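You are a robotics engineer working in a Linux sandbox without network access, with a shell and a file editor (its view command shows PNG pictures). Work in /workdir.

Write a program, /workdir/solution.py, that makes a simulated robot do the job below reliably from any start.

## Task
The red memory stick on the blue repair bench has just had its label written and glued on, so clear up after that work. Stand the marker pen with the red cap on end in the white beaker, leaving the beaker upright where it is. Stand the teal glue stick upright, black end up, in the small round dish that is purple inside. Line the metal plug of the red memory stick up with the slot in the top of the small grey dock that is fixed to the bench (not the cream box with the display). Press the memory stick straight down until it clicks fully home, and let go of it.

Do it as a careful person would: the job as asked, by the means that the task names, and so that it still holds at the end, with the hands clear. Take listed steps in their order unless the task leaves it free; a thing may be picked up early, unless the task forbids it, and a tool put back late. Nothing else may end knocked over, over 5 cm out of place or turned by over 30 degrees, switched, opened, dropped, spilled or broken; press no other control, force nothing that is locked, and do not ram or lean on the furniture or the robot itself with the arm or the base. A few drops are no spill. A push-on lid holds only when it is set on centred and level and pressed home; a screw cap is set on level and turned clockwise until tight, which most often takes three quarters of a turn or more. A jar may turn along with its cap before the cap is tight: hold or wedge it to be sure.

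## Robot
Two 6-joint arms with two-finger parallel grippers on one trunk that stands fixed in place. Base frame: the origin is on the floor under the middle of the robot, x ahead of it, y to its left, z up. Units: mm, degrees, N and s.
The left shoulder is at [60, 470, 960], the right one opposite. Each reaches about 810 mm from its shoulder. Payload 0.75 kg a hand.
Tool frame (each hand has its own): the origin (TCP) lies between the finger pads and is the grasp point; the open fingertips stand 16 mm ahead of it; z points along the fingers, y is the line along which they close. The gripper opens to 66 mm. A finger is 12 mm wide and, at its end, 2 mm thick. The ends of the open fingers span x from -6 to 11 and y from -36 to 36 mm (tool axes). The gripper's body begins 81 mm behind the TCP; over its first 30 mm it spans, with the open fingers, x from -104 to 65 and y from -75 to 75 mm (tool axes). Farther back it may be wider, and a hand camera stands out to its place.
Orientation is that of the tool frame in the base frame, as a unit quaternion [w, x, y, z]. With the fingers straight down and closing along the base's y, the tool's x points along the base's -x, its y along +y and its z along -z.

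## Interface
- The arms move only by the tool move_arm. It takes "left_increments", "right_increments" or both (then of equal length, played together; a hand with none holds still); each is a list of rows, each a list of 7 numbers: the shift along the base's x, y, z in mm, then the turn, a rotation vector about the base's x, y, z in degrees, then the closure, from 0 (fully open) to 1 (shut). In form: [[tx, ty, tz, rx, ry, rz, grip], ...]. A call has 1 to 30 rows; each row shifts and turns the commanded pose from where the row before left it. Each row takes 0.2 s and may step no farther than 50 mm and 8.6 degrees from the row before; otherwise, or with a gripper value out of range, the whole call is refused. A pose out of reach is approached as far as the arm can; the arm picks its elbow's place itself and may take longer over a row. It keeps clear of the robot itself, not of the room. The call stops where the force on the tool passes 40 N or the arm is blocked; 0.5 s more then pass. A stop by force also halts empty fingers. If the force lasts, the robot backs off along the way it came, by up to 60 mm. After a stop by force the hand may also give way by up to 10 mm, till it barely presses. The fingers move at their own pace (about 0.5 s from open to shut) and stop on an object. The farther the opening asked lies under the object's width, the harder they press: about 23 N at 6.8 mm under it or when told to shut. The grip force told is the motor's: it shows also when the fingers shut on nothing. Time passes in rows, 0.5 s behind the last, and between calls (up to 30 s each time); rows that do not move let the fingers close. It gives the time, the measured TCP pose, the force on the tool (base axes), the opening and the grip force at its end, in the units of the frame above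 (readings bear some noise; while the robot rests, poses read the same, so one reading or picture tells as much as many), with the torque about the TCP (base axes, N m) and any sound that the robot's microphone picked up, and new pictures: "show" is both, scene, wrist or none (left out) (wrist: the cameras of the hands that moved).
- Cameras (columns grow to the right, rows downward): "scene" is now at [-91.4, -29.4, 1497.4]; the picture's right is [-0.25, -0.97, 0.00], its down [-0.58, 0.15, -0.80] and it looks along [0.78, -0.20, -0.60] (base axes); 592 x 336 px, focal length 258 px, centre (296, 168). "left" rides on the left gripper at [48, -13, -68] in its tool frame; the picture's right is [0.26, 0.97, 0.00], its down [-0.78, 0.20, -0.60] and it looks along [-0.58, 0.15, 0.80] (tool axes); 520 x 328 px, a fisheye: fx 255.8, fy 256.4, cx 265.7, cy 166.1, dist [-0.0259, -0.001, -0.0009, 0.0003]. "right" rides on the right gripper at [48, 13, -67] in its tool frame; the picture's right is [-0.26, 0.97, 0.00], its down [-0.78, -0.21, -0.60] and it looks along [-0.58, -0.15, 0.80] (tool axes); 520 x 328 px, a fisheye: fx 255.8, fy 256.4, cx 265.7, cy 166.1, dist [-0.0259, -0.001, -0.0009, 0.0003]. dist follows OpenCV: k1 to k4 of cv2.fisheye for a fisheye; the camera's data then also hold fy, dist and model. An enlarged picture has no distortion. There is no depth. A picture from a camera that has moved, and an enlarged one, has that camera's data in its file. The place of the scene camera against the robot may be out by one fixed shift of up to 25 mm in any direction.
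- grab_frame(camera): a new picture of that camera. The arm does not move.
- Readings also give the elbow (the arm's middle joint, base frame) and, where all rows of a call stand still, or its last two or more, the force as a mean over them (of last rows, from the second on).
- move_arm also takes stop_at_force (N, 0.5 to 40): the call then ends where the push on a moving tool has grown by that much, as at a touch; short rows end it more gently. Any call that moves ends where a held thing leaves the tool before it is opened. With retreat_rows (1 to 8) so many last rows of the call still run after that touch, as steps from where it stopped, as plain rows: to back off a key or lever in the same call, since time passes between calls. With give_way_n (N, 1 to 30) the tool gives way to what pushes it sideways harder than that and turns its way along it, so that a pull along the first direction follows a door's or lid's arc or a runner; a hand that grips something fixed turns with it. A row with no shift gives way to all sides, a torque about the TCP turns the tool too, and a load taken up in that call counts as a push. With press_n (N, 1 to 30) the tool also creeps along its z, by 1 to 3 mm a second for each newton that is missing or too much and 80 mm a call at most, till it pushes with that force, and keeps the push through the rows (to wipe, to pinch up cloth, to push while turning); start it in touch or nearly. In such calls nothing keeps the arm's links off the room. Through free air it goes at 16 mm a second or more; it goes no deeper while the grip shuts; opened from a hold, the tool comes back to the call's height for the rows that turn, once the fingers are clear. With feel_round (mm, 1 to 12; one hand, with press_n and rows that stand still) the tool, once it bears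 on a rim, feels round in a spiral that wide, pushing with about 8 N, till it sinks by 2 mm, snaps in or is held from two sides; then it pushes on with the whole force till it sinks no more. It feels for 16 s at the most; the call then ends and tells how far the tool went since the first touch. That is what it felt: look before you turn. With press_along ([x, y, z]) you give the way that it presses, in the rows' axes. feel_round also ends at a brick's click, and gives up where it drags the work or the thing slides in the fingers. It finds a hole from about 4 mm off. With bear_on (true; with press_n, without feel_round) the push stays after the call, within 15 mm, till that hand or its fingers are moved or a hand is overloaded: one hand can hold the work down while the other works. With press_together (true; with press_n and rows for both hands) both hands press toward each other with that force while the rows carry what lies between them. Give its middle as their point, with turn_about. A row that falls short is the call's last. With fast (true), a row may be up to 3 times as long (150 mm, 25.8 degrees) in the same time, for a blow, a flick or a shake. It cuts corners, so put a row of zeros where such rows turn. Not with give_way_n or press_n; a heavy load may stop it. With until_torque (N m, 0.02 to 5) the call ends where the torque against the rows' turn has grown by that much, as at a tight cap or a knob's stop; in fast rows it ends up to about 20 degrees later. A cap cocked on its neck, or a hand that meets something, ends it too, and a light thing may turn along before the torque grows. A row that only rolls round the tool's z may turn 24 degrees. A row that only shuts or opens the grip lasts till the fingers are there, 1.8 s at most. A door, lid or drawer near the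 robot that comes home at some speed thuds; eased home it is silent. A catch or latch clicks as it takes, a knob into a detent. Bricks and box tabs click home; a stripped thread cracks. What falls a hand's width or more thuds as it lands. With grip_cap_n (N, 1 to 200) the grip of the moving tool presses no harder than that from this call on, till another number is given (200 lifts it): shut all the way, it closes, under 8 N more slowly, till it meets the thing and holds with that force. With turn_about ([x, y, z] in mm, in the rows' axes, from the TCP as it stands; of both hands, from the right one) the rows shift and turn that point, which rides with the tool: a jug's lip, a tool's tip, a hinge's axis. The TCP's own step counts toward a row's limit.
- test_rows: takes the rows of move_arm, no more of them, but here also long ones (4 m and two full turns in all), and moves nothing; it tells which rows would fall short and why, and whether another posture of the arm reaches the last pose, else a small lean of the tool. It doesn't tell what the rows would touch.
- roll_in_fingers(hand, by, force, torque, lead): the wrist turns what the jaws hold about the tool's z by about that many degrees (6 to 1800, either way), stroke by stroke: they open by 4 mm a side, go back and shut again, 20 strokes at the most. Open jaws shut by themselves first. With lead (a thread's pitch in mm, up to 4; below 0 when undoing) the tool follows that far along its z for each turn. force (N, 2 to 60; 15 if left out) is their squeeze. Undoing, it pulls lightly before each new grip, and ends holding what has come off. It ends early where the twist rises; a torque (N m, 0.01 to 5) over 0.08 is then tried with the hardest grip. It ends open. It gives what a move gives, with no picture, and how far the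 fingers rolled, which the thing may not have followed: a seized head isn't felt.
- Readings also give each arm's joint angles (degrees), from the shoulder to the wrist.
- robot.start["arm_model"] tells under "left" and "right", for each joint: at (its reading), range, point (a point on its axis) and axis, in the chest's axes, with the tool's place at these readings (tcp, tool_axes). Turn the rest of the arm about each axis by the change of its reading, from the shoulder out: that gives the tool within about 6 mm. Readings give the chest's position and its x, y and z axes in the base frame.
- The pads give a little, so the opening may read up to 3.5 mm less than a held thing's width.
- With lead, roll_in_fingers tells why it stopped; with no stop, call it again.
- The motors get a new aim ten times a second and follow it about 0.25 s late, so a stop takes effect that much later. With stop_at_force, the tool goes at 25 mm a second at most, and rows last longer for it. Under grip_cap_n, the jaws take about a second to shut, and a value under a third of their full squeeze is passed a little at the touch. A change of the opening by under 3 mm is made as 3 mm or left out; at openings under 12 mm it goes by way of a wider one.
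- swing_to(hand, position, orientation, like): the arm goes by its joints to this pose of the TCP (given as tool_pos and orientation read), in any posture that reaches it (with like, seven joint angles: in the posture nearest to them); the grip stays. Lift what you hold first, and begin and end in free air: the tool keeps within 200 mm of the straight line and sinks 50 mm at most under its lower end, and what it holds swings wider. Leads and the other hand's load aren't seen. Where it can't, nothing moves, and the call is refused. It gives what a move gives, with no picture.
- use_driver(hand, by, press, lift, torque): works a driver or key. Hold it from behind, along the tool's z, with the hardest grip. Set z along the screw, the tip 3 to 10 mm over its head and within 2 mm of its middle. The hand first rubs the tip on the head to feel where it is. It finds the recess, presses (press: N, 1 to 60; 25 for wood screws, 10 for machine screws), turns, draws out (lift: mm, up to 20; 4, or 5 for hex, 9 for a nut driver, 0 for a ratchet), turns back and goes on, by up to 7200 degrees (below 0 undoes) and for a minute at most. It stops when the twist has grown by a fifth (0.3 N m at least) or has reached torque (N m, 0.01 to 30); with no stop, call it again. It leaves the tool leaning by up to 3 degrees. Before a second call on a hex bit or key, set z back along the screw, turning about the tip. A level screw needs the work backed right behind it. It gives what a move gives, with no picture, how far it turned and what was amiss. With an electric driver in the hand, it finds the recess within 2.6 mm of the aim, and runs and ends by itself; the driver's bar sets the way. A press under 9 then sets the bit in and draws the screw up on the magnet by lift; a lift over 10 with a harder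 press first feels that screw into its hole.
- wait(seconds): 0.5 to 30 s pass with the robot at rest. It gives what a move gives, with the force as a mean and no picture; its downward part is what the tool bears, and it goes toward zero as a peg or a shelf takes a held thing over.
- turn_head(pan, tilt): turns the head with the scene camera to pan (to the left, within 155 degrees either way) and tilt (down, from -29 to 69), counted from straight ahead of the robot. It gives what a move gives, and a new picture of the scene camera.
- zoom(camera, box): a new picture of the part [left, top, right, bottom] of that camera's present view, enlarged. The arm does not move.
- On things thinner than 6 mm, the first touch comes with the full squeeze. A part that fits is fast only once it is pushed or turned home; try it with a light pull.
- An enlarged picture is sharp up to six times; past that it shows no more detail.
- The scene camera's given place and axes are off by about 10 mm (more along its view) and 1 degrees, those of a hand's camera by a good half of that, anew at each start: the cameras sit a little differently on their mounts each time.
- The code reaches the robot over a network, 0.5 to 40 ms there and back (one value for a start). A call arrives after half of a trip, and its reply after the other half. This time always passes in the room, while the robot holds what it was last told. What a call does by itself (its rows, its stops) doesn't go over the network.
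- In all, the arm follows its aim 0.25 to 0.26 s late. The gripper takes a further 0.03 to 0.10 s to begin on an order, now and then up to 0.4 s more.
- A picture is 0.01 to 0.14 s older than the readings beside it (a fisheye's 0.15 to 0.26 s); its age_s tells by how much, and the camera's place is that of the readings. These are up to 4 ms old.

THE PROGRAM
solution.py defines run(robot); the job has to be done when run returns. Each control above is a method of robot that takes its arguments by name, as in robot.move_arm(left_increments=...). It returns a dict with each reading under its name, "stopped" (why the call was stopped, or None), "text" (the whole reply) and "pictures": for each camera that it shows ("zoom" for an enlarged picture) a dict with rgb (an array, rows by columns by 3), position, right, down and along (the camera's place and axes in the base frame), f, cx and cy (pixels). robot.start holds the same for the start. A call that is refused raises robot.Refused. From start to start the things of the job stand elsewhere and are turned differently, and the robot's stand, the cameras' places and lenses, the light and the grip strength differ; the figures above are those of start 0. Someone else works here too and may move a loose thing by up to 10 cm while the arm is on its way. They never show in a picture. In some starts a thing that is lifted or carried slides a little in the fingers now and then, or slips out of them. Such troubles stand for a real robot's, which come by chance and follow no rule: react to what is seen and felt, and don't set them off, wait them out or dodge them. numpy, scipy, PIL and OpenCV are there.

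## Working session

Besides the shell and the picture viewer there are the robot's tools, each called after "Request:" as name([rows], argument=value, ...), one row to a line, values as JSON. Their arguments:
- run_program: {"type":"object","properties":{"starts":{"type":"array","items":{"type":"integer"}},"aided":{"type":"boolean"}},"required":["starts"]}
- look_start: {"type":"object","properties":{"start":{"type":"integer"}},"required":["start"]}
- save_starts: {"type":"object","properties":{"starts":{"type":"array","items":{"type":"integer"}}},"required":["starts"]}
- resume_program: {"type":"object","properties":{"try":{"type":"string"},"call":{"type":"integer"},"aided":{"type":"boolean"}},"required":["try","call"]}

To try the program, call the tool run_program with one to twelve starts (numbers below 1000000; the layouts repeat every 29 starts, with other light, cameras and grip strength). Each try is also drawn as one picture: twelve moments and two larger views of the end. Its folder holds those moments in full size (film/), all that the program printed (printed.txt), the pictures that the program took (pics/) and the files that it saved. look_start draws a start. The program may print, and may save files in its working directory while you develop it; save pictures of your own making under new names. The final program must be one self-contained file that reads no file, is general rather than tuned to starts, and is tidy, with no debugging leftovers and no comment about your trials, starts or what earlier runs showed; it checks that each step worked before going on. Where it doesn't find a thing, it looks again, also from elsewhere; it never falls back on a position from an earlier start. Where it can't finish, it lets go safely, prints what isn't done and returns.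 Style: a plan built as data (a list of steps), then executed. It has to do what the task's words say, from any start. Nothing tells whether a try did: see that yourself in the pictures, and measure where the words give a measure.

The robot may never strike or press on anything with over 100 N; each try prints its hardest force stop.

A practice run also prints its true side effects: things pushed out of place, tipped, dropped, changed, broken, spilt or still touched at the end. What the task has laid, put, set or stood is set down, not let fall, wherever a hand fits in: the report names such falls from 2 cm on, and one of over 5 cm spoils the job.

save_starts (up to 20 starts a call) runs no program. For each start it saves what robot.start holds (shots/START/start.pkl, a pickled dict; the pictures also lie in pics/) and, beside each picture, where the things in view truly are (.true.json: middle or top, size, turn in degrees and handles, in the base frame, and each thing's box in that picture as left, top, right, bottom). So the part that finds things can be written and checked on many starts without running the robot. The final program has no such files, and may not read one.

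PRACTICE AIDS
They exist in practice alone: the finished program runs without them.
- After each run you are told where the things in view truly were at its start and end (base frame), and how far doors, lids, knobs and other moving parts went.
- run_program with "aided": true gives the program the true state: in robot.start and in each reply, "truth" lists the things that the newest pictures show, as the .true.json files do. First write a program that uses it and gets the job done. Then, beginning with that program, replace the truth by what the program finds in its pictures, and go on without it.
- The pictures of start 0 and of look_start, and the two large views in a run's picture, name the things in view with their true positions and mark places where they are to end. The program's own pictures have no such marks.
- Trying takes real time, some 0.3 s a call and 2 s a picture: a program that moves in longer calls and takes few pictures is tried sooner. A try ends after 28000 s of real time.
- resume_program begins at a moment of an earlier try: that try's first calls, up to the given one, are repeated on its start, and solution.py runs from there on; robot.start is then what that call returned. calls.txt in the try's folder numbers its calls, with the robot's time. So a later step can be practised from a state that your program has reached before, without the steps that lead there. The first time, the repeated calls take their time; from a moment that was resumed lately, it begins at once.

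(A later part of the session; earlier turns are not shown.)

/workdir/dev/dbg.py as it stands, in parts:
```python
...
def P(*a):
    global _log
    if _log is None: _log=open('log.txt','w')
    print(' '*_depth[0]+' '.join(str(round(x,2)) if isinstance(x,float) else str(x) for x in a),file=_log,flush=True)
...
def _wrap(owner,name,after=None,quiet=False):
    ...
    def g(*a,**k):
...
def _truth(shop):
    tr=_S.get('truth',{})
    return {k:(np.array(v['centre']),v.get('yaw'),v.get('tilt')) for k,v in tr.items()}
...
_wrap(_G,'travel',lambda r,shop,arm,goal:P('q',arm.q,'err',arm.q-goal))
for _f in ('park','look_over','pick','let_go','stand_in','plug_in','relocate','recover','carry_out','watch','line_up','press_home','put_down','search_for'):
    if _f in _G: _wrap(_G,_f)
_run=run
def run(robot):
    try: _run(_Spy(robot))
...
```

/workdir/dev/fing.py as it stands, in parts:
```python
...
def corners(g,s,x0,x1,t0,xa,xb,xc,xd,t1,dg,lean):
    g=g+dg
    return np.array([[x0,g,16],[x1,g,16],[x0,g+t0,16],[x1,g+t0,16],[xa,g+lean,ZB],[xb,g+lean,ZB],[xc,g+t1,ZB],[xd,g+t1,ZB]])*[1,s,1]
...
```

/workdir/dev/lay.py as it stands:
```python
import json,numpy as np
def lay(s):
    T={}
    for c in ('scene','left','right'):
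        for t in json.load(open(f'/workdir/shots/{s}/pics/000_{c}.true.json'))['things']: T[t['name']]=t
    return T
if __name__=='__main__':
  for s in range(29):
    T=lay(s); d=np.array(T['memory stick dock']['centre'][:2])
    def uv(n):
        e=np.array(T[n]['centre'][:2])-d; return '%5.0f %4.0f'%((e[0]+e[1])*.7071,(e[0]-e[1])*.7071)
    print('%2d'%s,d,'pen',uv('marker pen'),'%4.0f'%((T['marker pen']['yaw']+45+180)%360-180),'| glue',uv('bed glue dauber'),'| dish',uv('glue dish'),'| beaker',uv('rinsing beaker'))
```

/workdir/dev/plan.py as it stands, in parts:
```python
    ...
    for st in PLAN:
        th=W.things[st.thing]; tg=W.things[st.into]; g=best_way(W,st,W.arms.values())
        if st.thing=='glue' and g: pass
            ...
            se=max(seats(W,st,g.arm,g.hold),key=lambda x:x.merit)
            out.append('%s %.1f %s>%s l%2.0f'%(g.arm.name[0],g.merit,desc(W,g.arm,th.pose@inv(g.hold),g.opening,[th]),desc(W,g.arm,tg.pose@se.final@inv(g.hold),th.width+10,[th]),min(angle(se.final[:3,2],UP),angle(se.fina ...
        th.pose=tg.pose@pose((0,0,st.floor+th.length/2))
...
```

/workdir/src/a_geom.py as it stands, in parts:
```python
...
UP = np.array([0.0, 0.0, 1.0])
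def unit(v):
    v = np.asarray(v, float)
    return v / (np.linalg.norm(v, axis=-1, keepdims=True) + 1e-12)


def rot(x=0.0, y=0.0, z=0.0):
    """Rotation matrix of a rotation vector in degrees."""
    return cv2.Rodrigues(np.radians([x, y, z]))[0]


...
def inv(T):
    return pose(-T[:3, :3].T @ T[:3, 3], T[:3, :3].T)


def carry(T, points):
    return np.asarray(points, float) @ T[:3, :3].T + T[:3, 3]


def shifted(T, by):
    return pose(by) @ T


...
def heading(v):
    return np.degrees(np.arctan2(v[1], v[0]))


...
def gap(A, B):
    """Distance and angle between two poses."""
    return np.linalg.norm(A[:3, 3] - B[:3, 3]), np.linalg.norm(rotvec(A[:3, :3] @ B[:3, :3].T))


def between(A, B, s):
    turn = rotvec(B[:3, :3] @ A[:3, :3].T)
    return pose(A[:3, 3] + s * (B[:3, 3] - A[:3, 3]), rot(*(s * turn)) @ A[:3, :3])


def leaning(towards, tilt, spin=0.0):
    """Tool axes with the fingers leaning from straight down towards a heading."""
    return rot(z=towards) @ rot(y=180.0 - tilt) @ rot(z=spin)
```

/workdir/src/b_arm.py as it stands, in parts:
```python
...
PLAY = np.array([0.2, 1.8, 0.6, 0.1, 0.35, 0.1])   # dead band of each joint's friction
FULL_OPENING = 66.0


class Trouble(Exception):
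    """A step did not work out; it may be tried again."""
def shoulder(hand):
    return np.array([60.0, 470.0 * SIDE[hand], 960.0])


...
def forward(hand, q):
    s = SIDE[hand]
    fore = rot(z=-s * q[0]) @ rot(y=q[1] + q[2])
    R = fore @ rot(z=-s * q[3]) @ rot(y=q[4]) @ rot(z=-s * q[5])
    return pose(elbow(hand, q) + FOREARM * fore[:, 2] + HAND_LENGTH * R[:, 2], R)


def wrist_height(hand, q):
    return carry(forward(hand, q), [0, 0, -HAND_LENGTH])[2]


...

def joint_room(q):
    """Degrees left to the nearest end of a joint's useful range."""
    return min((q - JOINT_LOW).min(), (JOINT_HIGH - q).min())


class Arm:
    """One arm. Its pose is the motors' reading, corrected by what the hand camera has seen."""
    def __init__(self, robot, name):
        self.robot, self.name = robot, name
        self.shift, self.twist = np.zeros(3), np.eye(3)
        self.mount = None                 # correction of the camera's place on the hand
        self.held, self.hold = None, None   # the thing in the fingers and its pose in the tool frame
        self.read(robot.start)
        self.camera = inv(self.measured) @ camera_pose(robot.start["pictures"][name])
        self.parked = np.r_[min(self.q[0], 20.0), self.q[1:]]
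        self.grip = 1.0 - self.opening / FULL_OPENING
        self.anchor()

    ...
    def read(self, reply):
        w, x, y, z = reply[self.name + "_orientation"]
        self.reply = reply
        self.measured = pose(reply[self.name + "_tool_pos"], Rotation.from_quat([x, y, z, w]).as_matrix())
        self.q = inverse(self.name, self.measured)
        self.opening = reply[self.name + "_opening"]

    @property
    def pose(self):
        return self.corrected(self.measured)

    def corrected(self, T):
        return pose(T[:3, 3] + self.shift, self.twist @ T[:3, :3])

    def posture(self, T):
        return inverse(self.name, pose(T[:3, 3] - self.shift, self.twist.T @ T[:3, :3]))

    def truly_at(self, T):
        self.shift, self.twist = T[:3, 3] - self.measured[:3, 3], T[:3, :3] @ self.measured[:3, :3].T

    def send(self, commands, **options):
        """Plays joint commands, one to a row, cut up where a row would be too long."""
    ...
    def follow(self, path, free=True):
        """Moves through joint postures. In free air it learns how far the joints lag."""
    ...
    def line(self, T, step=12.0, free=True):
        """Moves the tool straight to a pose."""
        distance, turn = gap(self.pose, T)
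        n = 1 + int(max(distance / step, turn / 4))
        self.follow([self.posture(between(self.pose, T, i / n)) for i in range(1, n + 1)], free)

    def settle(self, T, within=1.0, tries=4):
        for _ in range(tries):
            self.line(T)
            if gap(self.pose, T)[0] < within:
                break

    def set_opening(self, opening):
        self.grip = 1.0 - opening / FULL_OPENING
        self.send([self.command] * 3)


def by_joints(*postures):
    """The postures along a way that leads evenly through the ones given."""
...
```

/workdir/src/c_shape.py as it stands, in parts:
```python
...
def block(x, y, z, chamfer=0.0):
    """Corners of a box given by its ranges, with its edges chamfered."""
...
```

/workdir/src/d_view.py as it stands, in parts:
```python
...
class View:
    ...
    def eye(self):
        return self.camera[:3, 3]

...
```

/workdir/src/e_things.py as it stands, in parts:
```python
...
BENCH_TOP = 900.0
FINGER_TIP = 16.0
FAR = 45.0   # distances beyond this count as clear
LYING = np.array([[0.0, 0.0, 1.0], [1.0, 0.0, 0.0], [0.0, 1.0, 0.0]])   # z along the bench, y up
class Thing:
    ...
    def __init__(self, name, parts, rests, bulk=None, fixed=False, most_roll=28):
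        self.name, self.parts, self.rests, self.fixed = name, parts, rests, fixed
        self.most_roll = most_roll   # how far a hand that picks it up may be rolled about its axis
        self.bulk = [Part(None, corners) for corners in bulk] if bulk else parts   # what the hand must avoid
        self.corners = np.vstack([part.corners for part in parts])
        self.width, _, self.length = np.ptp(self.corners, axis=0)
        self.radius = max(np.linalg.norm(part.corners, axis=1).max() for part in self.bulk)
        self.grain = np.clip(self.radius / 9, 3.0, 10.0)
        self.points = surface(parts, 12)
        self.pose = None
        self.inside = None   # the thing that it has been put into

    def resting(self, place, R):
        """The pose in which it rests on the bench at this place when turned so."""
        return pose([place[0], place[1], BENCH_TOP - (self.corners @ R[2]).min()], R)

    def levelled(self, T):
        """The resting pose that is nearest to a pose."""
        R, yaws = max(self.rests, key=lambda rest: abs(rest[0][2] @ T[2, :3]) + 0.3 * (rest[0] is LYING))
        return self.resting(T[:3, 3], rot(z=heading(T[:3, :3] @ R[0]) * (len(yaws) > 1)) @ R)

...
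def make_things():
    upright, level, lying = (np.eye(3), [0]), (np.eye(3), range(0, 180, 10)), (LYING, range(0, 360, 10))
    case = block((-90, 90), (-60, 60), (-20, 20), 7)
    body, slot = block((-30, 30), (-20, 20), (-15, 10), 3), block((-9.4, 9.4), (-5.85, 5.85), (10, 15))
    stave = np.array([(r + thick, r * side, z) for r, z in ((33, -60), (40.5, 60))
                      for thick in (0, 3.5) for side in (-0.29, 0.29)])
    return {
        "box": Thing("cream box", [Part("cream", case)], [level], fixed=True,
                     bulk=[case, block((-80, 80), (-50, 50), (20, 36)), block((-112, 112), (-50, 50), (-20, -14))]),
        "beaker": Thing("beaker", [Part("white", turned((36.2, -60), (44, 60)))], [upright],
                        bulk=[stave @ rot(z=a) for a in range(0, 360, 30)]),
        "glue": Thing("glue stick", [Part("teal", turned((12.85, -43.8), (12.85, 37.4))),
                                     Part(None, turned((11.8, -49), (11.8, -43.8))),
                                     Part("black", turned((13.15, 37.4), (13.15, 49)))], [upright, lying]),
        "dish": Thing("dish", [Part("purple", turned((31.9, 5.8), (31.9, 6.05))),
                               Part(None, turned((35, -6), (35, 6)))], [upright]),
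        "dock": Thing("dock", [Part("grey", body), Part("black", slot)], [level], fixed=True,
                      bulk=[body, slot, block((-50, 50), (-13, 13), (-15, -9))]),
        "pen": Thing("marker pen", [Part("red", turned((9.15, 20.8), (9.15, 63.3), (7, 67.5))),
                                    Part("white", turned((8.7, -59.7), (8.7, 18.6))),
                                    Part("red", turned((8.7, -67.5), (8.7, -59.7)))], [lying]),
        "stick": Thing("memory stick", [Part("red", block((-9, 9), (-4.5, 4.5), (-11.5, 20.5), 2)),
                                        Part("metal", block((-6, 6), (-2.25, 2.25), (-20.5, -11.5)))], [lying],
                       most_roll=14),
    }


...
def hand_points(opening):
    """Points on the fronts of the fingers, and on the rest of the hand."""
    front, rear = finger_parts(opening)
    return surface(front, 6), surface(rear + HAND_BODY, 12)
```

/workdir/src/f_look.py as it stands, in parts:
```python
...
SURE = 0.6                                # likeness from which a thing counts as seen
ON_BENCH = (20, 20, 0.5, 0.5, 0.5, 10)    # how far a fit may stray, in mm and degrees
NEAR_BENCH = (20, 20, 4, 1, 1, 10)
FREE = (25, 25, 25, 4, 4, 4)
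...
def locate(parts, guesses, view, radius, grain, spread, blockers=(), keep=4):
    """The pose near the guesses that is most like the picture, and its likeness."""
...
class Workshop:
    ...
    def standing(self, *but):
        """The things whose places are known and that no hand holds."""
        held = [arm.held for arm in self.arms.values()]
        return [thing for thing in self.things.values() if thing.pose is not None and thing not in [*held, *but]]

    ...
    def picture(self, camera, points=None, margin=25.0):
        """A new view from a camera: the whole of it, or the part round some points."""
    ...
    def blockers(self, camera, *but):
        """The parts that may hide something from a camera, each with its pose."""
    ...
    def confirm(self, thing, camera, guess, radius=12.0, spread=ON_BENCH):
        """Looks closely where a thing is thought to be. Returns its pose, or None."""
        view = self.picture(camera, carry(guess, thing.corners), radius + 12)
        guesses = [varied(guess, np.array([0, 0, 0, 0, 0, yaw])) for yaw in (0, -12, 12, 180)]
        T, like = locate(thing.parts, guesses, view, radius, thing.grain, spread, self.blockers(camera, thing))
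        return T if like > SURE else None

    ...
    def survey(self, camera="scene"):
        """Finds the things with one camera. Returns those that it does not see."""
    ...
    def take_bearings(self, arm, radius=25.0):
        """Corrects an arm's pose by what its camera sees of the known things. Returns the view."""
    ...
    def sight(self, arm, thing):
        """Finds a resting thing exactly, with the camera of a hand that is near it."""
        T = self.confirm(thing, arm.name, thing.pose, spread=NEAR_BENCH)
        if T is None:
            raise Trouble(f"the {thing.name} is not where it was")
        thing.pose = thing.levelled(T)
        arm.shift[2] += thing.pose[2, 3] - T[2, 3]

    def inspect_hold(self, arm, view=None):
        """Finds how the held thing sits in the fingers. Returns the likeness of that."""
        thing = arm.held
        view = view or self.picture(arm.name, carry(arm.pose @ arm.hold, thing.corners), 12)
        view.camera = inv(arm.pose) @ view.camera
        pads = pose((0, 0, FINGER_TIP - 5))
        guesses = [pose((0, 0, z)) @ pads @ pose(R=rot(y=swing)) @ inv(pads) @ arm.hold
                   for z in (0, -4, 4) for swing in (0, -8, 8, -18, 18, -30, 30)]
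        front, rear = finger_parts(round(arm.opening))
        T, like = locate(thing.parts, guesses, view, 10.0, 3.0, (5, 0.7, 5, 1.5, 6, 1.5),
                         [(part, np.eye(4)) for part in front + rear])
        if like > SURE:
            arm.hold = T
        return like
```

```bash
cd /workdir; cat runs/016*/log.txt | cut -c1-260 | tail -n +14
```

```text
REL tip [ 1.4  1.6 16.8] top [ 1.3  2.6 16.8] [-1.9 -0.1 -0.1] true (array([551., 130., 958.]), 45.0, 1) F [-1.2  1.1  3.7] dq [-0.16, 0.21, -0.69, -1.15, -0.48, 1.09] 0.0
 line err [ 0.7  0.6 -0.3] [-0.1 -0.2 -0.1] op 17.3 F [-13.    7.8   1.1] jr 15
 line err [ 0.5 -0.7 -0.1] [ 0.3 -0.  -0.1] op 17.3 F [-1.2  2.4 -6.6] jr 15
 locate v005 grey 2 like 0.85 d [ 0.5 -0.1  0.7] [ 0.  -0.2  0.1]
inspect_hold left #7
  locate v006 red 2 like 0.92 d [-0.1 -0.1  0.3] [-0.4 -1.8  0.1]
 hold: tool at [ 1.4 14.2 19.2] z [-0.1, -0.92, -0.39] op 17.3 est [548.6 132.9 954.3] true (array([551., 127., 954.]), 45.0, 1)
REL tip [-0.3 -1.3 12.1] top [-0.4 -0.4 12.1] [-1.5 -0.2  0.2] true (array([551., 127., 954.]), 45.0, 1) F [-1.2  2.4 -6.6] dq [0.12, -1.84, -0.98, -0.95, -0.56, 1.29] 0.0
 line err [ 0.6 -0.6  2.4] [-0.5 -0.4  0.3] op 17.3 F [-11.4   7.3   2.6] jr 14
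REL tip [ 0.1 -1.3  7.6] top [ 0.1 -1.   7.6] [-0.6  0.   0.3] true (array([552., 127., 949.]), 45.0, 2) F [-11.4   7.3   2.6] dq [-0.19, 0.05, -1.35, -2.73, -0.62, 2.8] 0.0
REL tip [ 1.3 -0.3  5.7] top [ 1.5 -0.5  5.7] [0.4 0.2 0.3] true (array([552., 128., 947.]), 43.0, 1) F [-0.8  1.7  4.2] dq [-0.14, 0.12, -0.66, -2.13, -0.52, 1.81] 0.0
F 3 fix [-0.5  0.4  0. ] 
REL tip [ 1.4 -0.8  5.4] top [ 1.3 -0.9  5.4] [ 0.2 -0.1  0.3] true (array([552., 127., 947.]), 43.0, 1) F [ 2.8 -4.   9.1] dq [-0.13, 0.58, -0.21, -2.27, -0.58, 2.05] 0.0
F 6 fix [-1.5  0.   0. ] 
REL tip [ 1.1 -0.6  4.9] top [ 1.1 -0.6  4.9] [ 0.  -0.   0.3] true (array([552., 127., 947.]), 43.0, 1) F [ 5.3 -4.4 10.7] dq [-0.03, 0.88, 0.06, -2.89, -1.06, 2.53] 0.0
F 9 fix [-2.6 -0.2  0. ] 
REL tip [ 0.9 -0.1  4.7] top [ 1.  -0.2  4.7] [0.  0.1 0.4] true (array([552., 128., 947.]), 43.0, 1) F [ 6.3 -3.  10.7] dq [0.01, 1.33, 0.35, -2.87, -1.2, 2.27] 0.0
F 12 fix [-3.4 -0.4  0. ] 
TEXT heard: snap
REL tip [0.6 0.2 3.6] top [0.7 0.2 3.6] [0.1 0.1 0.7] true (array([552., 127., 946.]), 43.0, 1) F [10.6 -6.1 14.6] dq [-0.04, 1.74, 0.47, -3.67, -1.24, 2.78] 0.0
F 15 fix [-4.  -0.8  0. ] 
REL tip [0.3 0.7 3.5] top [0.5 0.6 3.5] [0.2 0.4 0.8] true (array([551., 127., 946.]), 43.0, 1) F [ 5.3 -6.1 14. ] dq [0.01, 2.36, 0.68, -3.3, -1.41, 2.01] 0.0
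F 18 fix [-4.3 -1.2  0. ] 
REL tip [0.3 0.5 3.2] top [0.4 0.5 3.2] [0.  0.3 0.8] true (array([551., 127., 946.]), 43.0, 0) F [ 3.3 -4.3 17.9] dq [0.07, 2.79, 0.78, -3.97, -1.82, 2.67] 0.0
F 21 fix [-4.2 -1.7  0. ] 
REL tip [0.3 0.9 3.3] top [0.4 0.8 3.3] [0.2 0.2 0.8] true (array([551., 127., 946.]), 43.0, 0) F [ 4.9 -4.8 20.8] dq [0.1, 3.37, 1.02, -3.31, -1.87, 1.99] 0.0
F 24 fix [-4.2 -2.2  0. ] 
REL tip [0.3 0.9 2.9] top [0.4 0.9 2.9] [0.1 0.2 0.9] true (array([551., 127., 946.]), 43.0, 0) F [ 4.7 -4.9 22. ] dq [0.13, 3.85, 1.02, -4.24, -2.19, 2.78] 0.0
F 27 fix [-4.  -2.8  0. ] 
REL tip [ 0.6  2.3 -2.8] top [ 0.5  1.8 -2.8] [ 1.  -0.2  0.9] true (array([551., 127., 946.]), 43.0, 0) F [ 3.7 -2.9 26.4] dq [0.11, 4.07, 1.09, -3.63, -1.93, 2.53] 0.0
F 30 fix [-3.8 -3.4  0. ] 
REL tip [ 0.9  2.1 -3.8] top [ 0.6  1.7 -3.8] [ 0.8 -0.5  1.4] true (array([552., 127., 946.]), 43.0, 0) F [-0.7 -1.5 33. ] dq [-0.06, 5.27, 1.03, -4.35, -1.56, 3.01] 0.0
F 33 fix [-3.2 -4.5  0. ] 
REL tip [  1.    4.6 -19.2] top [  0.7   3.2 -19.2] [ 2.5 -0.5  1.2] true (array([552., 127., 946.]), 43.0, 0) F [-5.2 -0.4 28.3] dq [0.12, 4.66, 0.97, -3.25, -1.71, 2.33] 0.0
F 36 fix [-2.6 -5.7  0. ] 
t: 172.3
left_tool_pos: [538.2, 142.2, 942.4]
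left_orientation: [0.484, 0.357, 0.769, -0.217]
left_force: [-5.2, -0.4, 28.3]
left_mean force: [-5.41, 0.32, 28.91]
left_torque: [-0.19, -0.28, 0.36]
left_opening: 17.3
left_gripper_force: 23.2
left_joint angles: [28.1, 22.8, 0.0, 104.9, 117.5, 21.2, -129.4]
left_elbow: [211.0, 389.0, 1213.0]
right_tool_pos: [294.7, -476.2, 1164.4]
right_orientation: [0.02, 0.021, 0.999, -0.015]
right_force: [0.4, -0.3, 0.9]
right_mean force: [1.12, -0.07, 0.03]
right_torque: [-0.02, 0.0, 0.01]
right_opening: 30.8
right_gripper_force: 0.1
right_joint angles: [0.1, -21.6, 0.0, 91.5, -1.9, 107.8, 1.8]
right_elbow: [5.1, -469.9, 1260.8]
left joints allow a turn about the tool's z of: [40.0, -300.0]
chest position: [-0.4, -0.4, 959.8]
chest axes: [[1.0, 0.0, 0.0004], [0.0, 1.0, 0.0002], [-0.0004, -0.0002, 1.0]]
head pan, tilt: [-14.3, 36.6]
END calls 24 cpu 3.08
```

```bash
cd /workdir && python - <<'E'
def sub(p,a,b):
    s=open(p).read(); assert a in s,(p,a); open(p,'w').write(s.replace(a,b))
sub('src/b_arm.py','''FULL_OPENING = 66.0
''','''STIFFNESS = np.array([4.0, 4.0, 5.0, 1.5, 1.5, 1.5])   # N m for each degree that a joint is short
FULL_OPENING = 66.0
''')
sub('src/b_arm.py','''def joint_room(q):''','''def strain(hand, q, force):
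    """How far the joint commands must lead for the tool to push with a force."""
    levers = np.array([forward(hand, q + 0.01 * e)[:3, 3] - forward(hand, q)[:3, 3] for e in np.eye(6)])
    return levers @ force / np.radians(0.01) / 1000 / STIFFNESS


def joint_room(q):''')
sub('src/b_arm.py','''        self.held, self.hold = None, None   # the thing in the fingers and its pose in the tool frame
''','''        self.held, self.hold = None, None   # the thing in the fingers and its pose in the tool frame
        self.sounds = []
''')
sub('src/b_arm.py','''        self.opening = reply[self.name + "_opening"]
''','''        self.opening = reply[self.name + "_opening"]
        self.sounds += [line for line in reply.get("text", "").splitlines() if line.startswith("heard")]
''')
sub('src/e_things.py','''        self.width, _, self.length = np.ptp(self.corners, axis=0)
''','''        self.length = np.ptp(self.corners[:, 2])
''')
sub('src/e_things.py','''    def resting(self, place, R):''','''    def across(self, hold):
        """Its width between fingers that hold it so."""
        return np.ptp(self.corners @ hold[1, :3])

    def resting(self, place, R):''')
sub('src/e_things.py','''    case = block(''','''    on_edge = (LYING @ rot(z=90), range(0, 360, 10))
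    case = block(''')
sub('src/e_things.py','''(-20.5, -11.5)))], [lying],
                       most_roll=14),''','''(-20.5, -11.5)))],
                       [lying, on_edge], most_roll=14),''')
sub('src/e_things.py','''key=lambda rest: abs(rest[0][2] @ T[2, :3]) + 0.3 * (rest[0] is LYING))
        return self.resting(T[:3, 3], rot(z=heading(T[:3, :3] @ R[0]) * (len(yaws) > 1)) @ R)''','''key=lambda rest: abs(rest[0][2] @ T[2, :3]))
        return self.resting(T[:3, 3], rot(z=heading(T[:3, :3] @ R[0]) * (len(yaws) > 1)) @ R)''')
E
cat > src/g_plan.py <<'E'
# ---------------------------------------------------------------- planning

APPROACH = 40.0   # from where the fingers go straight at a thing
LIFT = 45.0
BEST_EASE = 2.0

Grip = namedtuple("Grip", "arm hold opening merit")   # hold: the thing's pose in the tool frame
Seat = namedtuple("Seat", "entry final merit")        # poses of the thing, against its target


def backed(T, distance):
    return T @ pose((0, 0, -distance))


def room(shop, T, opening, ignore=(), load=None):
    """The hand's distance, with the points of its load, from the bench and the things on it."""
    tips, rest = hand_points(round(opening))
    rest = carry(T, rest if load is None else np.vstack([rest, load]))
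    points = np.vstack([carry(T, tips), rest])
    return min([rest[:, 2].min() - BENCH_TOP, FAR] + [thing.distance(points) for thing in shop.standing(*ignore)])


def ease(shop, arm, poses, opening, ignore=()):
    """How comfortably a hand takes these poses: None if it cannot, else up to BEST_EASE."""
    postures = list(itertools.takewhile(lambda q: joint_room(q) > 1, map(arm.posture, poses)))
    if len(postures) < len(poses):
        return None
    spaces = list(itertools.takewhile(lambda space: space > 3, (room(shop, T, opening, ignore) for T in poses)))
    if len(spaces) < len(poses):
        return None
    return (BEST_EASE - np.exp(-min(map(joint_room, postures)) / 6) - np.exp(-(min(spaces) - 3) / 7)
            - (max(abs(q[3]) for q in postures) / 170) ** 2)


def grip_poses(thing, stations):
    """Tool poses in which the fingers can close on a resting thing, at stations along its axis.

    Each comes with the angle by which the hand is rolled about a lying thing to gain reach.
    """
    middle, axis = thing.pose[:3, 3], thing.pose[:3, 2]
    if abs(axis[2]) > 0.9:
        for towards, tilt, station in itertools.product(range(0, 360, 15), (35, 45, 55, 65), stations):
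            yield backed(pose(middle + axis * station, leaning(towards, tilt)), 5), 0
        return
    rolls = [roll for roll in range(-28, 29, 7) if abs(roll) <= thing.most_roll]
    half = np.ptp(carry(thing.pose, thing.corners) @ np.cross(axis, UP)) / 2
    for way, tilt, spin, roll, station in itertools.product((1, -1), range(0, 51, 5), (0, 180), rolls, stations):
        R = rot(*(roll * axis)) @ leaning(heading(way * axis), tilt, spin)
        height = BENCH_TOP + 0.3 + np.abs(R[2]) @ [4.9, half + 1.7, FINGER_TIP]
        yield backed(pose(middle + axis * station, R), (height - middle[2]) / abs(R[2, 2])), abs(roll)


def pick_ease(shop, arm, thing, T, opening):
    return ease(shop, arm, [T, raised(T, LIFT), backed(T, APPROACH)], opening, [thing])


def grips(shop, arms, thing, stations):
    """The ways in which the arms can pick a thing up."""
    for arm, (T, roll) in itertools.product(arms, grip_poses(thing, stations)):
        hold = inv(T) @ thing.pose
        for play, loss in ((16, 0.0), (9, 0.25)) if joint_room(arm.posture(T)) > 1 else ():
            merit = pick_ease(shop, arm, thing, T, thing.across(hold) + play)
            if merit is not None:
                yield Grip(arm, hold, thing.across(hold) + play, merit - loss - (roll / thing.most_roll) ** 1.5)
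                break


def seats(shop, step, arm, hold):
    """The ways in which an arm can stand a thing that it holds so in the step's target."""
    thing, target = shop.things[step.thing], shop.things[step.into]
    flip = rot(x=180.0 * (inv(hold)[2, 3] < 0 and step.either_end))
    for yaw, lean in itertools.product(step.yaws, step.leans):
        R = rot(z=yaw) @ flip
        R = rot(*(lean * R @ hold[1, :3])) @ R
        up = R[:, 2] * np.sign(R[2, 2])
        final = pose(thing.length / 6 * up * [1, 1, 0] + UP * (step.floor - (thing.corners @ R[2]).min()), R)
        entry = shifted(final, up * step.depth)
        merit = ease(shop, arm, [target.pose @ T @ inv(hold) for T in (final, entry)], thing.across(hold) + 10, [thing])
        if merit is not None:
            yield Seat(entry, final, merit - abs(lean) / 60)


def best_way(shop, step, arms, known):
    """The best grip that both picks the step's thing up and seats it, or None.

    known keeps how well each kind of hold can be seated.
    """
    liked = [grip._replace(merit=grip.merit + step.liking(grip.hold))
             for grip in grips(shop, arms, shop.things[step.thing], step.stations)]
    best = None
    for grip in sorted(liked, key=lambda grip: -grip.merit):
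        if best and grip.merit + BEST_EASE < best.merit + 0.1:
            break
        tool = inv(grip.hold)
        kind = (grip.arm.name, *np.round(tool[2] / [0.05, 0.05, 0.05, 6]), *np.round(tool[0, :3], 1) * (len(step.yaws) < 3))
        if kind not in known:
            known[kind] = max((seat.merit for seat in seats(shop, step, grip.arm, grip.hold)), default=None)
        if known[kind] is not None and (best is None or grip.merit + known[kind] > best.merit):
            best = grip._replace(merit=grip.merit + known[kind])
    return best


E
cat > src/h_moves.py <<'E'
# ------------------------------------------------------------------- moves


def travel(shop, arm, goal):
    """Takes an arm to a joint posture, lifting it from the shoulder where things are in the way."""
    load = carry(arm.hold, arm.held.points) if arm.held else None
    ceiling = wrist_height(arm.name, arm.parked) + 5

    def lifts(q):
        lifted = [q - [0, by, 0, 0, 0, 0] for by in (0, 4, 8, 13, 20, 30)]
        return lifted[:1] + [p for p in lifted[1:] if wrist_height(arm.name, p) < ceiling]

    def shortfall(path):
        poses = [arm.corrected(forward(arm.name, q)) for q in [arm.q] + path]
        space = np.array([room(shop, T, arm.opening, load=load) for T in poses])
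        way = np.cumsum([0] + [gap(A, B)[0] for A, B in zip(poses, poses[1:])])
        wanted = np.minimum(space[0] + 0.2 * way, space[-1] + 0.2 * (way[-1] - way))
        return (np.minimum(wanted, 22 if arm.mount is not None else FAR) - space).max()

    best = np.inf, None
    for first, last in sorted(itertools.product(lifts(arm.q), lifts(goal)), key=lambda ends: -ends[0][1] - ends[1][1]):
        path = by_joints(arm.q, first, last, goal)
        best = min(best, (shortfall(path), path), key=lambda item: item[0])
        if best[0] < 3:
            break
    arm.follow(best[1])


def park(shop, arm):
    if np.abs(arm.q - arm.parked).max() > 5:
        travel(shop, arm, arm.parked)


def lookout(shop, arm, T, thing):
    """A posture like that for pose T, well clear of the bench, with a thing before the hand camera."""
    away = unit(np.cross(T[:3, 3] - shoulder(arm.name), UP))
    for lean, distance in itertools.product(range(0, 61, 10), (130, 100, 170, 220)):
        R = rot(*(lean * away)) @ T[:3, :3]
        L = pose(thing.pose[:3, 3] - R @ [-20, 0, distance], R)
        if joint_room(arm.posture(L)) > 0 and room(shop, L, FULL_OPENING) > (25 if arm.mount is not None else FAR - 1):
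            return arm.posture(L)
    raise Trouble(f"the {arm.name} hand cannot get a look at the {thing.name}")


def look_over(shop, grip, thing):
    """Brings an open hand above a thing, and finds the arm's true pose and the thing from there."""
    arm = grip.arm
    if arm.opening < FULL_OPENING - 3:
        arm.set_opening(FULL_OPENING)
    travel(shop, arm, lookout(shop, arm, thing.pose @ inv(grip.hold), thing))
    shop.take_bearings(arm)
    shop.sight(arm, thing)


def check_hold(shop, arm):
    """Makes sure that the thing is still between the fingers, and finds how it sits there."""
    if not -6 < arm.opening - arm.held.across(arm.hold) < 4:
        raise Trouble(f"the {arm.held.name} is not between the fingers")
    shop.inspect_hold(arm)


def pick(shop, grip, thing):
    arm = grip.arm
    arm.set_opening(grip.opening)
    travel(shop, arm, arm.posture(backed(thing.pose @ inv(grip.hold), APPROACH)))
    shop.sight(arm, thing)
    arm.settle(backed(thing.pose @ inv(grip.hold), 0.4 * APPROACH), 1.5, 2)
    shop.sight(arm, thing)
    arm.settle(thing.pose @ inv(grip.hold), 1.2, 2)
    arm.set_opening(0)
    hold = inv(arm.pose) @ thing.pose
    arm.held, arm.hold = thing, shifted(hold, [0, -hold[1, 3], 0])
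    arm.line(raised(arm.pose, LIFT))
    check_hold(shop, arm)


def let_go(shop, arm):
    """Opens the fingers a little and draws them back from the thing."""
    thing = arm.held
    thing.pose, arm.held = arm.pose @ arm.hold, None
    arm.set_opening(thing.across(arm.hold) + 12)
    T = arm.pose
    ways = [[between(T, far, s) for s in (0.15, 0.3, 0.5, 0.75, 1)]
            for far in (raised(backed(T, back), up) for back, up in ((55, 0), (40, 25), (20, 45), (0, 55)))]
    way = max(ways, key=lambda poses: sum(room(shop, P, arm.opening, [thing]) for P in poses)
              + 30 * min(0, joint_room(arm.posture(poses[-1]))))
    arm.line(way[-1])


def best_seat(shop, step, arm):
    seat = max(seats(shop, step, arm, arm.hold), key=lambda seat: seat.merit, default=None)
    if seat is None:
        raise Trouble(f"the {arm.held.name} cannot be brought to its place as it is held")
    return seat


def bring_over(shop, step, arm):
    """Carries the held thing to just above the step's target. Returns the seat to lower it into."""
    target = shop.things[step.into]
    for _ in range(3):
        seat = best_seat(shop, step, arm)
        aim = target.pose @ seat.entry @ inv(arm.hold)
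        travel(shop, arm, arm.posture(raised(aim, 8)))
        check_hold(shop, arm)
        if not target.fixed:
            shop.watch(arm, target)
        if np.all(np.less(gap(aim, target.pose @ seat.entry @ inv(arm.hold)), (20, 7))):
            return seat
    raise Trouble(f"the {arm.held.name} does not come to rest above the {target.name}")


def stand_in(shop, step, arm):
    """Lowers the held thing into the step's target and lets go of it."""
    thing, target = arm.held, shop.things[step.into]
    seat = bring_over(shop, step, arm)
    arm.settle(target.pose @ seat.entry @ inv(arm.hold), 2.5, 2)
    arm.settle(target.pose @ seat.final @ inv(arm.hold), 2.0, 2)
    let_go(shop, arm)
    thing.inside = target


E
cat > src/i_plug.py <<'E'
def plug_offset(shop, arm, dock, home):
    """From one close view, corrects the arm's pose and its hold. Returns the plug's way from home."""
    stick = arm.held
    both = np.vstack([carry(arm.pose @ arm.hold, stick.corners), carry(dock.pose, dock.corners)])
    view = shop.picture(arm.name, both, 3)
    guesses = [raised(dock.pose, z) for z in (0, -4, 4, -8, 8)]
    T, like = locate(dock.parts, guesses, view, 12.0, 2.5, (10, 10, 10, 3, 3, 3), shop.blockers(arm.name, dock))
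    if like < SURE or shop.inspect_hold(arm, view) < SURE:
        raise Trouble("the hand camera does not show the plug and the slot clearly")
    arm.truly_at(dock.pose @ inv(T) @ arm.pose)
    tip = [0, 0, -stick.length / 2]
    return carry(arm.pose @ arm.hold, tip) - carry(home, tip)


def press_home(arm, home):
    """Pushes the held stick straight down, harder step by step. Returns whether it clicked."""
    slack, trim = arm.command - arm.q, np.zeros(3)
    arm.sounds.clear()
    try:
        for force in range(3, 31, 3):
            clicked = any(word in sound for sound in arm.sounds for word in ("snap", "click"))
            level = home @ inv(arm.hold)
            off = arm.pose[:3, 3] - level[:3, 3]
            trim -= 0.7 * off * [1, 1, 0]
            q = arm.posture(shifted(level, trim + UP * off[2]))
            arm.send([q + slack + strain(arm.name, q, -force * UP)] * 3)
            if clicked or off[2] < -5:
                break
    finally:
        arm.send([arm.command + (arm.q - arm.lag - PLAY / 2 - arm.command) * share for share in (0.3, 0.6, 1, 1)])
    return any(word in sound for sound in arm.sounds for word in ("snap", "click"))


def plug_in(shop, step, arm):
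    """Lines the held stick's plug up with the dock's slot, presses it home and lets go."""
    stick, dock = arm.held, shop.things[step.into]
    home = dock.pose @ bring_over(shop, step, arm).final
    arm.line(raised(home, step.depth) @ inv(arm.hold))
    for _ in range(4):
        for _ in range(5):
            offset = plug_offset(shop, arm, dock, home)
            if np.hypot(*offset[:2]) < 1.2 and offset[2] < 11:
                break
            arm.settle(raised(home, 8.5) @ inv(arm.hold), 0.8, 2)
        arm.line(raised(home, 0.5) @ inv(arm.hold), 2.0, free=False)
        offset = plug_offset(shop, arm, dock, home)
        if offset[2] < 4 and press_home(arm, home):
            let_go(shop, arm)
            stick.pose, stick.inside = home, dock
            return
        arm.line(raised(arm.pose, 12), 3.0)
        check_hold(shop, arm)
    raise Trouble("the memory stick does not click home")


E
cat > src/y_steps.py <<'E'
# -------------------------------------------------------------------- plan

Step = namedtuple("Step", "words thing into place stations either_end yaws leans floor depth liking")

PLAN = [
    Step("stand the marker pen in the beaker", "pen", "beaker", stand_in, stations=(-56, -47, 47, 54), either_end=True,
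         yaws=range(0, 360, 15), leans=(0, -8, 8, -16, 16), floor=-50.0, depth=130.0,
         liking=lambda hold: 0.2 * (hold[0, 3] < 0)),
    Step("stand the glue stick in the dish", "glue", "dish", stand_in, stations=(8, 20), either_end=False,
         yaws=range(0, 360, 15), leans=(0,), floor=-3.5, depth=30.0, liking=lambda hold: 0.0),
    Step("press the memory stick into the dock", "stick", "dock", plug_in, stations=(12,), either_end=False,
         yaws=(0, 180), leans=(0,), floor=10.0, depth=18.0, liking=lambda hold: 3.0 * (hold[0, 3] > 0)),
]


E
python - <<'E'
def sub(p,a,b):
    s=open(p).read(); assert a in s,(p,a); open(p,'w').write(s.replace(a,b))
sub('/workdir/src/f_look.py','''    def inspect_hold(''','''    def watch(self, arm, thing):
        """Finds a loose thing once more, with a hand's camera or else with the scene camera."""
        try:
            self.sight(arm, thing)
        except Trouble:
            if thing in self.survey():
                raise

    def inspect_hold(''')
sub('/workdir/src/f_look.py','''T = self.confirm(thing, arm.name, thing.pose, spread=NEAR_BENCH)''','''T = self.confirm(thing, arm.name, thing.pose, 16.0, NEAR_BENCH)''')
sub('/workdir/src/f_look.py','''NEAR_BENCH = (20, 20, 4, 1, 1, 10)''','''NEAR_BENCH = (20, 20, 6, 1, 1, 10)''')
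sub('/workdir/dev/plan.py','best_way(W,st,W.arms.values())','best_way(W,st,W.arms.values(),{})')
sub('/workdir/dev/plan.py','th.width+10','th.across(g.hold)+10')
sub('/workdir/dev/dbg.py',"'watch','line_up'","'bring_over','line_up'")
sub('/workdir/dev/dbg.py',"_run=run\n","""_wrap(Workshop,'watch')
_wrap(_G,'plug_offset',lambda r,*a:P('offset',r))
_send=Arm.send
def _s(arm,commands,**k):
    _send(arm,commands,**k)
    if _S.get('press'): P('push at',arm.pose[:3,3],'F',np.array(arm.reply[arm.name+'_force']),_truth(None).get('stick'))
Arm.send=_s
_press=press_home
def press_home(*a):
    _S['press']=1
    try: return _press(*a)
    finally: _S['press']=0
_run=run
""")
E
timeout 550 python -u dev/plan.py
```

```text
 0 r 3.5 hd -27 t31/ 7 lo j18 r26>hd  53 t60/ 0 up j33 r12 l 0 | l 6.0 hd-135 t20/ 0 up j21 r28>hd -45 t70/ 0 lo j13 r22 l 0 6.5
 1 r 3.4 hd  90 t36/ 7 lo j20 r12>hd   7 t55/ 0 up j27 r12 l 0 | l 6.1 hd-135 t20/ 0 up j34 r28>hd -45 t70/ 0 lo j17 r22 l 0 3.1
 2 r 3.3 hd -21 t36/ 7 lo j16 r12>hd   8 t55/ 0 up j25 r13 l 0 | l 6.0 hd-135 t20/ 0 up j21 r28>hd -45 t70/ 0 lo j13 r22 l 0 7.0
 3 r 2.9 hd -16 t32/21 lo j20 r21>hd   9 t57/ 0 up j22 r14 l 8 | l 6.0 hd-135 t20/ 0 up j21 r28>hd -45 t70/ 0 lo j13 r22 l 0 7.8
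 4 r 3.5 hd -35 t36/ 7 lo j19 r22>hd   8 t55/ 0 up j25 r12 l 0 | l 5.8 hd-123 t31/ 7 up j26 r11>hd -52 t60/ 0 lo j12 r23 l 0 8.4
 5 r 2.9 hd   2 t32/21 lo j22 r21>hd   9 t65/ 0 up j16 r10 l 0 | l 4.8 hd-108 t28/14 up j30 r 5>hd -59 t65/ 0 lo j27 r23 l 0 6.3
 6 r 2.3 hd  79 t34/28 lo j16 r18>hd  43 t62/ 0 up j18 r13 l 8 | l 6.1 hd-120 t26/ 7 up j36 r20>hd -52 t65/ 0 lo j22 r23 l 0 5.0
 7 r 2.9 hd   1 t32/21 lo j20 r21>hd  39 t65/ 0 up j17 r10 l 0 | l 5.7 hd-123 t31/ 7 up j24 r 7>hd -52 t60/ 0 lo j18 r23 l 0 8.6
 8 r 3.4 hd  45 t31/ 7 lo j33 r17>hd   7 t60/ 0 up j22 r10 l 0 | l 5.1 hd-108 t28/14 up j18 r 8>hd -59 t65/ 0 lo j26 r23 l 0 1.9
 9 r 3.6 hd -29 t36/ 7 lo j20 r21>hd   8 t55/ 0 up j29 r12 l 0 | l 6.0 hd-135 t20/ 0 up j21 r28>hd -45 t70/ 0 lo j13 r22 l 0 6.4
10 r 2.3 hd  -6 t40/28 lo j14 r14>hd  47 t60/ 0 up j20 r11 l 0 | l 5.5 hd-112 t33/14 up j29 r14>hd -59 t60/ 0 lo j26 r24 l 0 4.7
11 r 3.7 hd -24 t30/ 0 lo j28 r27>hd  45 t60/ 0 up j24 r11 l 0 | l 5.5 hd-108 t28/14 up j20 r24>hd -59 t65/ 0 lo j20 r23 l 0 6.0
12 r 3.7 hd -17 t30/ 0 lo j31 r27>hd  -0 t60/ 0 up j24 r11 l 0 | l 6.0 hd-135 t20/ 0 up j21 r28>hd -45 t70/ 0 lo j13 r22 l 0 5.5
13 r 3.5 hd -26 t35/ 0 lo j17 r16>hd  45 t55/ 0 up j26 r11 l 0 | l 6.0 hd-135 t20/ 0 up j21 r28>hd -45 t70/ 0 lo j13 r22 l 0 5.9
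14 r 3.2 hd -26 t37/14 lo j15 r19>hd  46 t55/ 0 up j25 r12 l 0 | l 5.1 hd-116 t37/14 up j29 r 6>hd -59 t55/ 0 lo j21 r24 l 0 7.6
15 r 3.5 hd 121 t31/ 7 lo j20 r26>hd   7 t60/ 0 up j19 r12 l 0 | l 5.7 hd-123 t31/ 7 up j26 r 8>hd -52 t60/ 0 lo j12 r23 l 0 8.3
16 r 3.0 hd  72 t33/14 lo j35 r 9>hd  44 t60/ 0 up j25 r12 l 0 | l 5.8 hd-123 t31/ 7 up j26 r 9>hd -52 t60/ 0 lo j12 r23 l 0 7.2
17 r 2.9 hd 101 t36/21 lo j20 r19>hd   6 t60/ 0 up j19 r11 l 0 | l 5.5 hd-112 t33/14 up j31 r16>hd -59 t60/ 0 lo j21 r24 l 0 8.0
18 r 3.8 hd -27 t35/ 0 lo j24 r25>hd  -0 t55/ 0 up j32 r13 l 0 | l 6.0 hd-135 t20/ 0 up j21 r28>hd -45 t70/ 0 lo j13 r22 l 0 5.8
19 r 3.3 hd -35 t33/14 lo j18 r23>hd   1 t60/ 0 up j26 r12 l 0 | l 4.7 hd-100 t12/ 7 up j29 r 6>hd -52 t80/ 0 lo j17 r 6 l 0 7.5
20 r 3.4 hd -36 t31/ 7 lo j17 r26>hd  38 t60/ 0 up j20 r10 l 0 | l 6.0 hd-120 t26/ 7 up j27 r20>hd -52 t65/ 0 lo j14 r23 l 0 6.2
21 r 2.0 hd  63 t31/28 lo j23 r15>hd  43 t67/ 0 up j13 r 8 l 8 | l 6.2 hd-135 t20/ 0 up j20 r28>hd -45 t70/ 0 lo j16 r22 l 0 4.9
22 r 3.6 hd 106 t25/ 0 lo j30 r22>hd  15 t57/ 0 up j31 r14 l 8 | l 6.2 hd-135 t20/ 0 up j52 r28>hd -45 t70/ 0 lo j17 r22 l 0 10.5
23 r 3.7 hd -22 t35/ 0 lo j18 r25>hd  45 t55/ 0 up j26 r11 l 0 | l 6.0 hd-135 t20/ 0 up j21 r28>hd -45 t70/ 0 lo j13 r22 l 0 5.2
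24 r 3.1 hd -17 t24/14 lo j19 r26>hd   1 t62/ 0 up j29 r12 l 8 | l 6.0 hd-135 t20/ 0 up j21 r28>hd -45 t70/ 0 lo j13 r22 l 0 5.7
25 r 3.8 hd -12 t35/ 0 lo j31 r25>hd  45 t55/ 0 up j27 r13 l 0 | l 6.0 hd-135 t20/ 0 up j21 r28>hd -45 t70/ 0 lo j13 r22 l 0 4.4
26 r 2.9 hd  48 t40/21 lo j20 r15>hd   6 t55/ 0 up j22 r12 l 0 | l 5.5 hd-108 t28/14 up j20 r24>hd -59 t65/ 0 lo j20 r23 l 0 3.2
27 r 2.5 hd   3 t40/28 lo j16 r14>hd  17 t60/ 0 up j19 r13 l 0 | l 6.3 hd-135 t20/ 0 up j32 r28>hd -45 t70/ 0 lo j21 r22 l 0 6.7
28 r 3.5 hd 114 t36/ 7 lo j20 r23>hd  37 t55/ 0 up j23 r12 l 0 | l 6.0 hd-135 t20/ 0 up j21 r28>hd -45 t70/ 0 lo j13 r22 l 0 5.6
```

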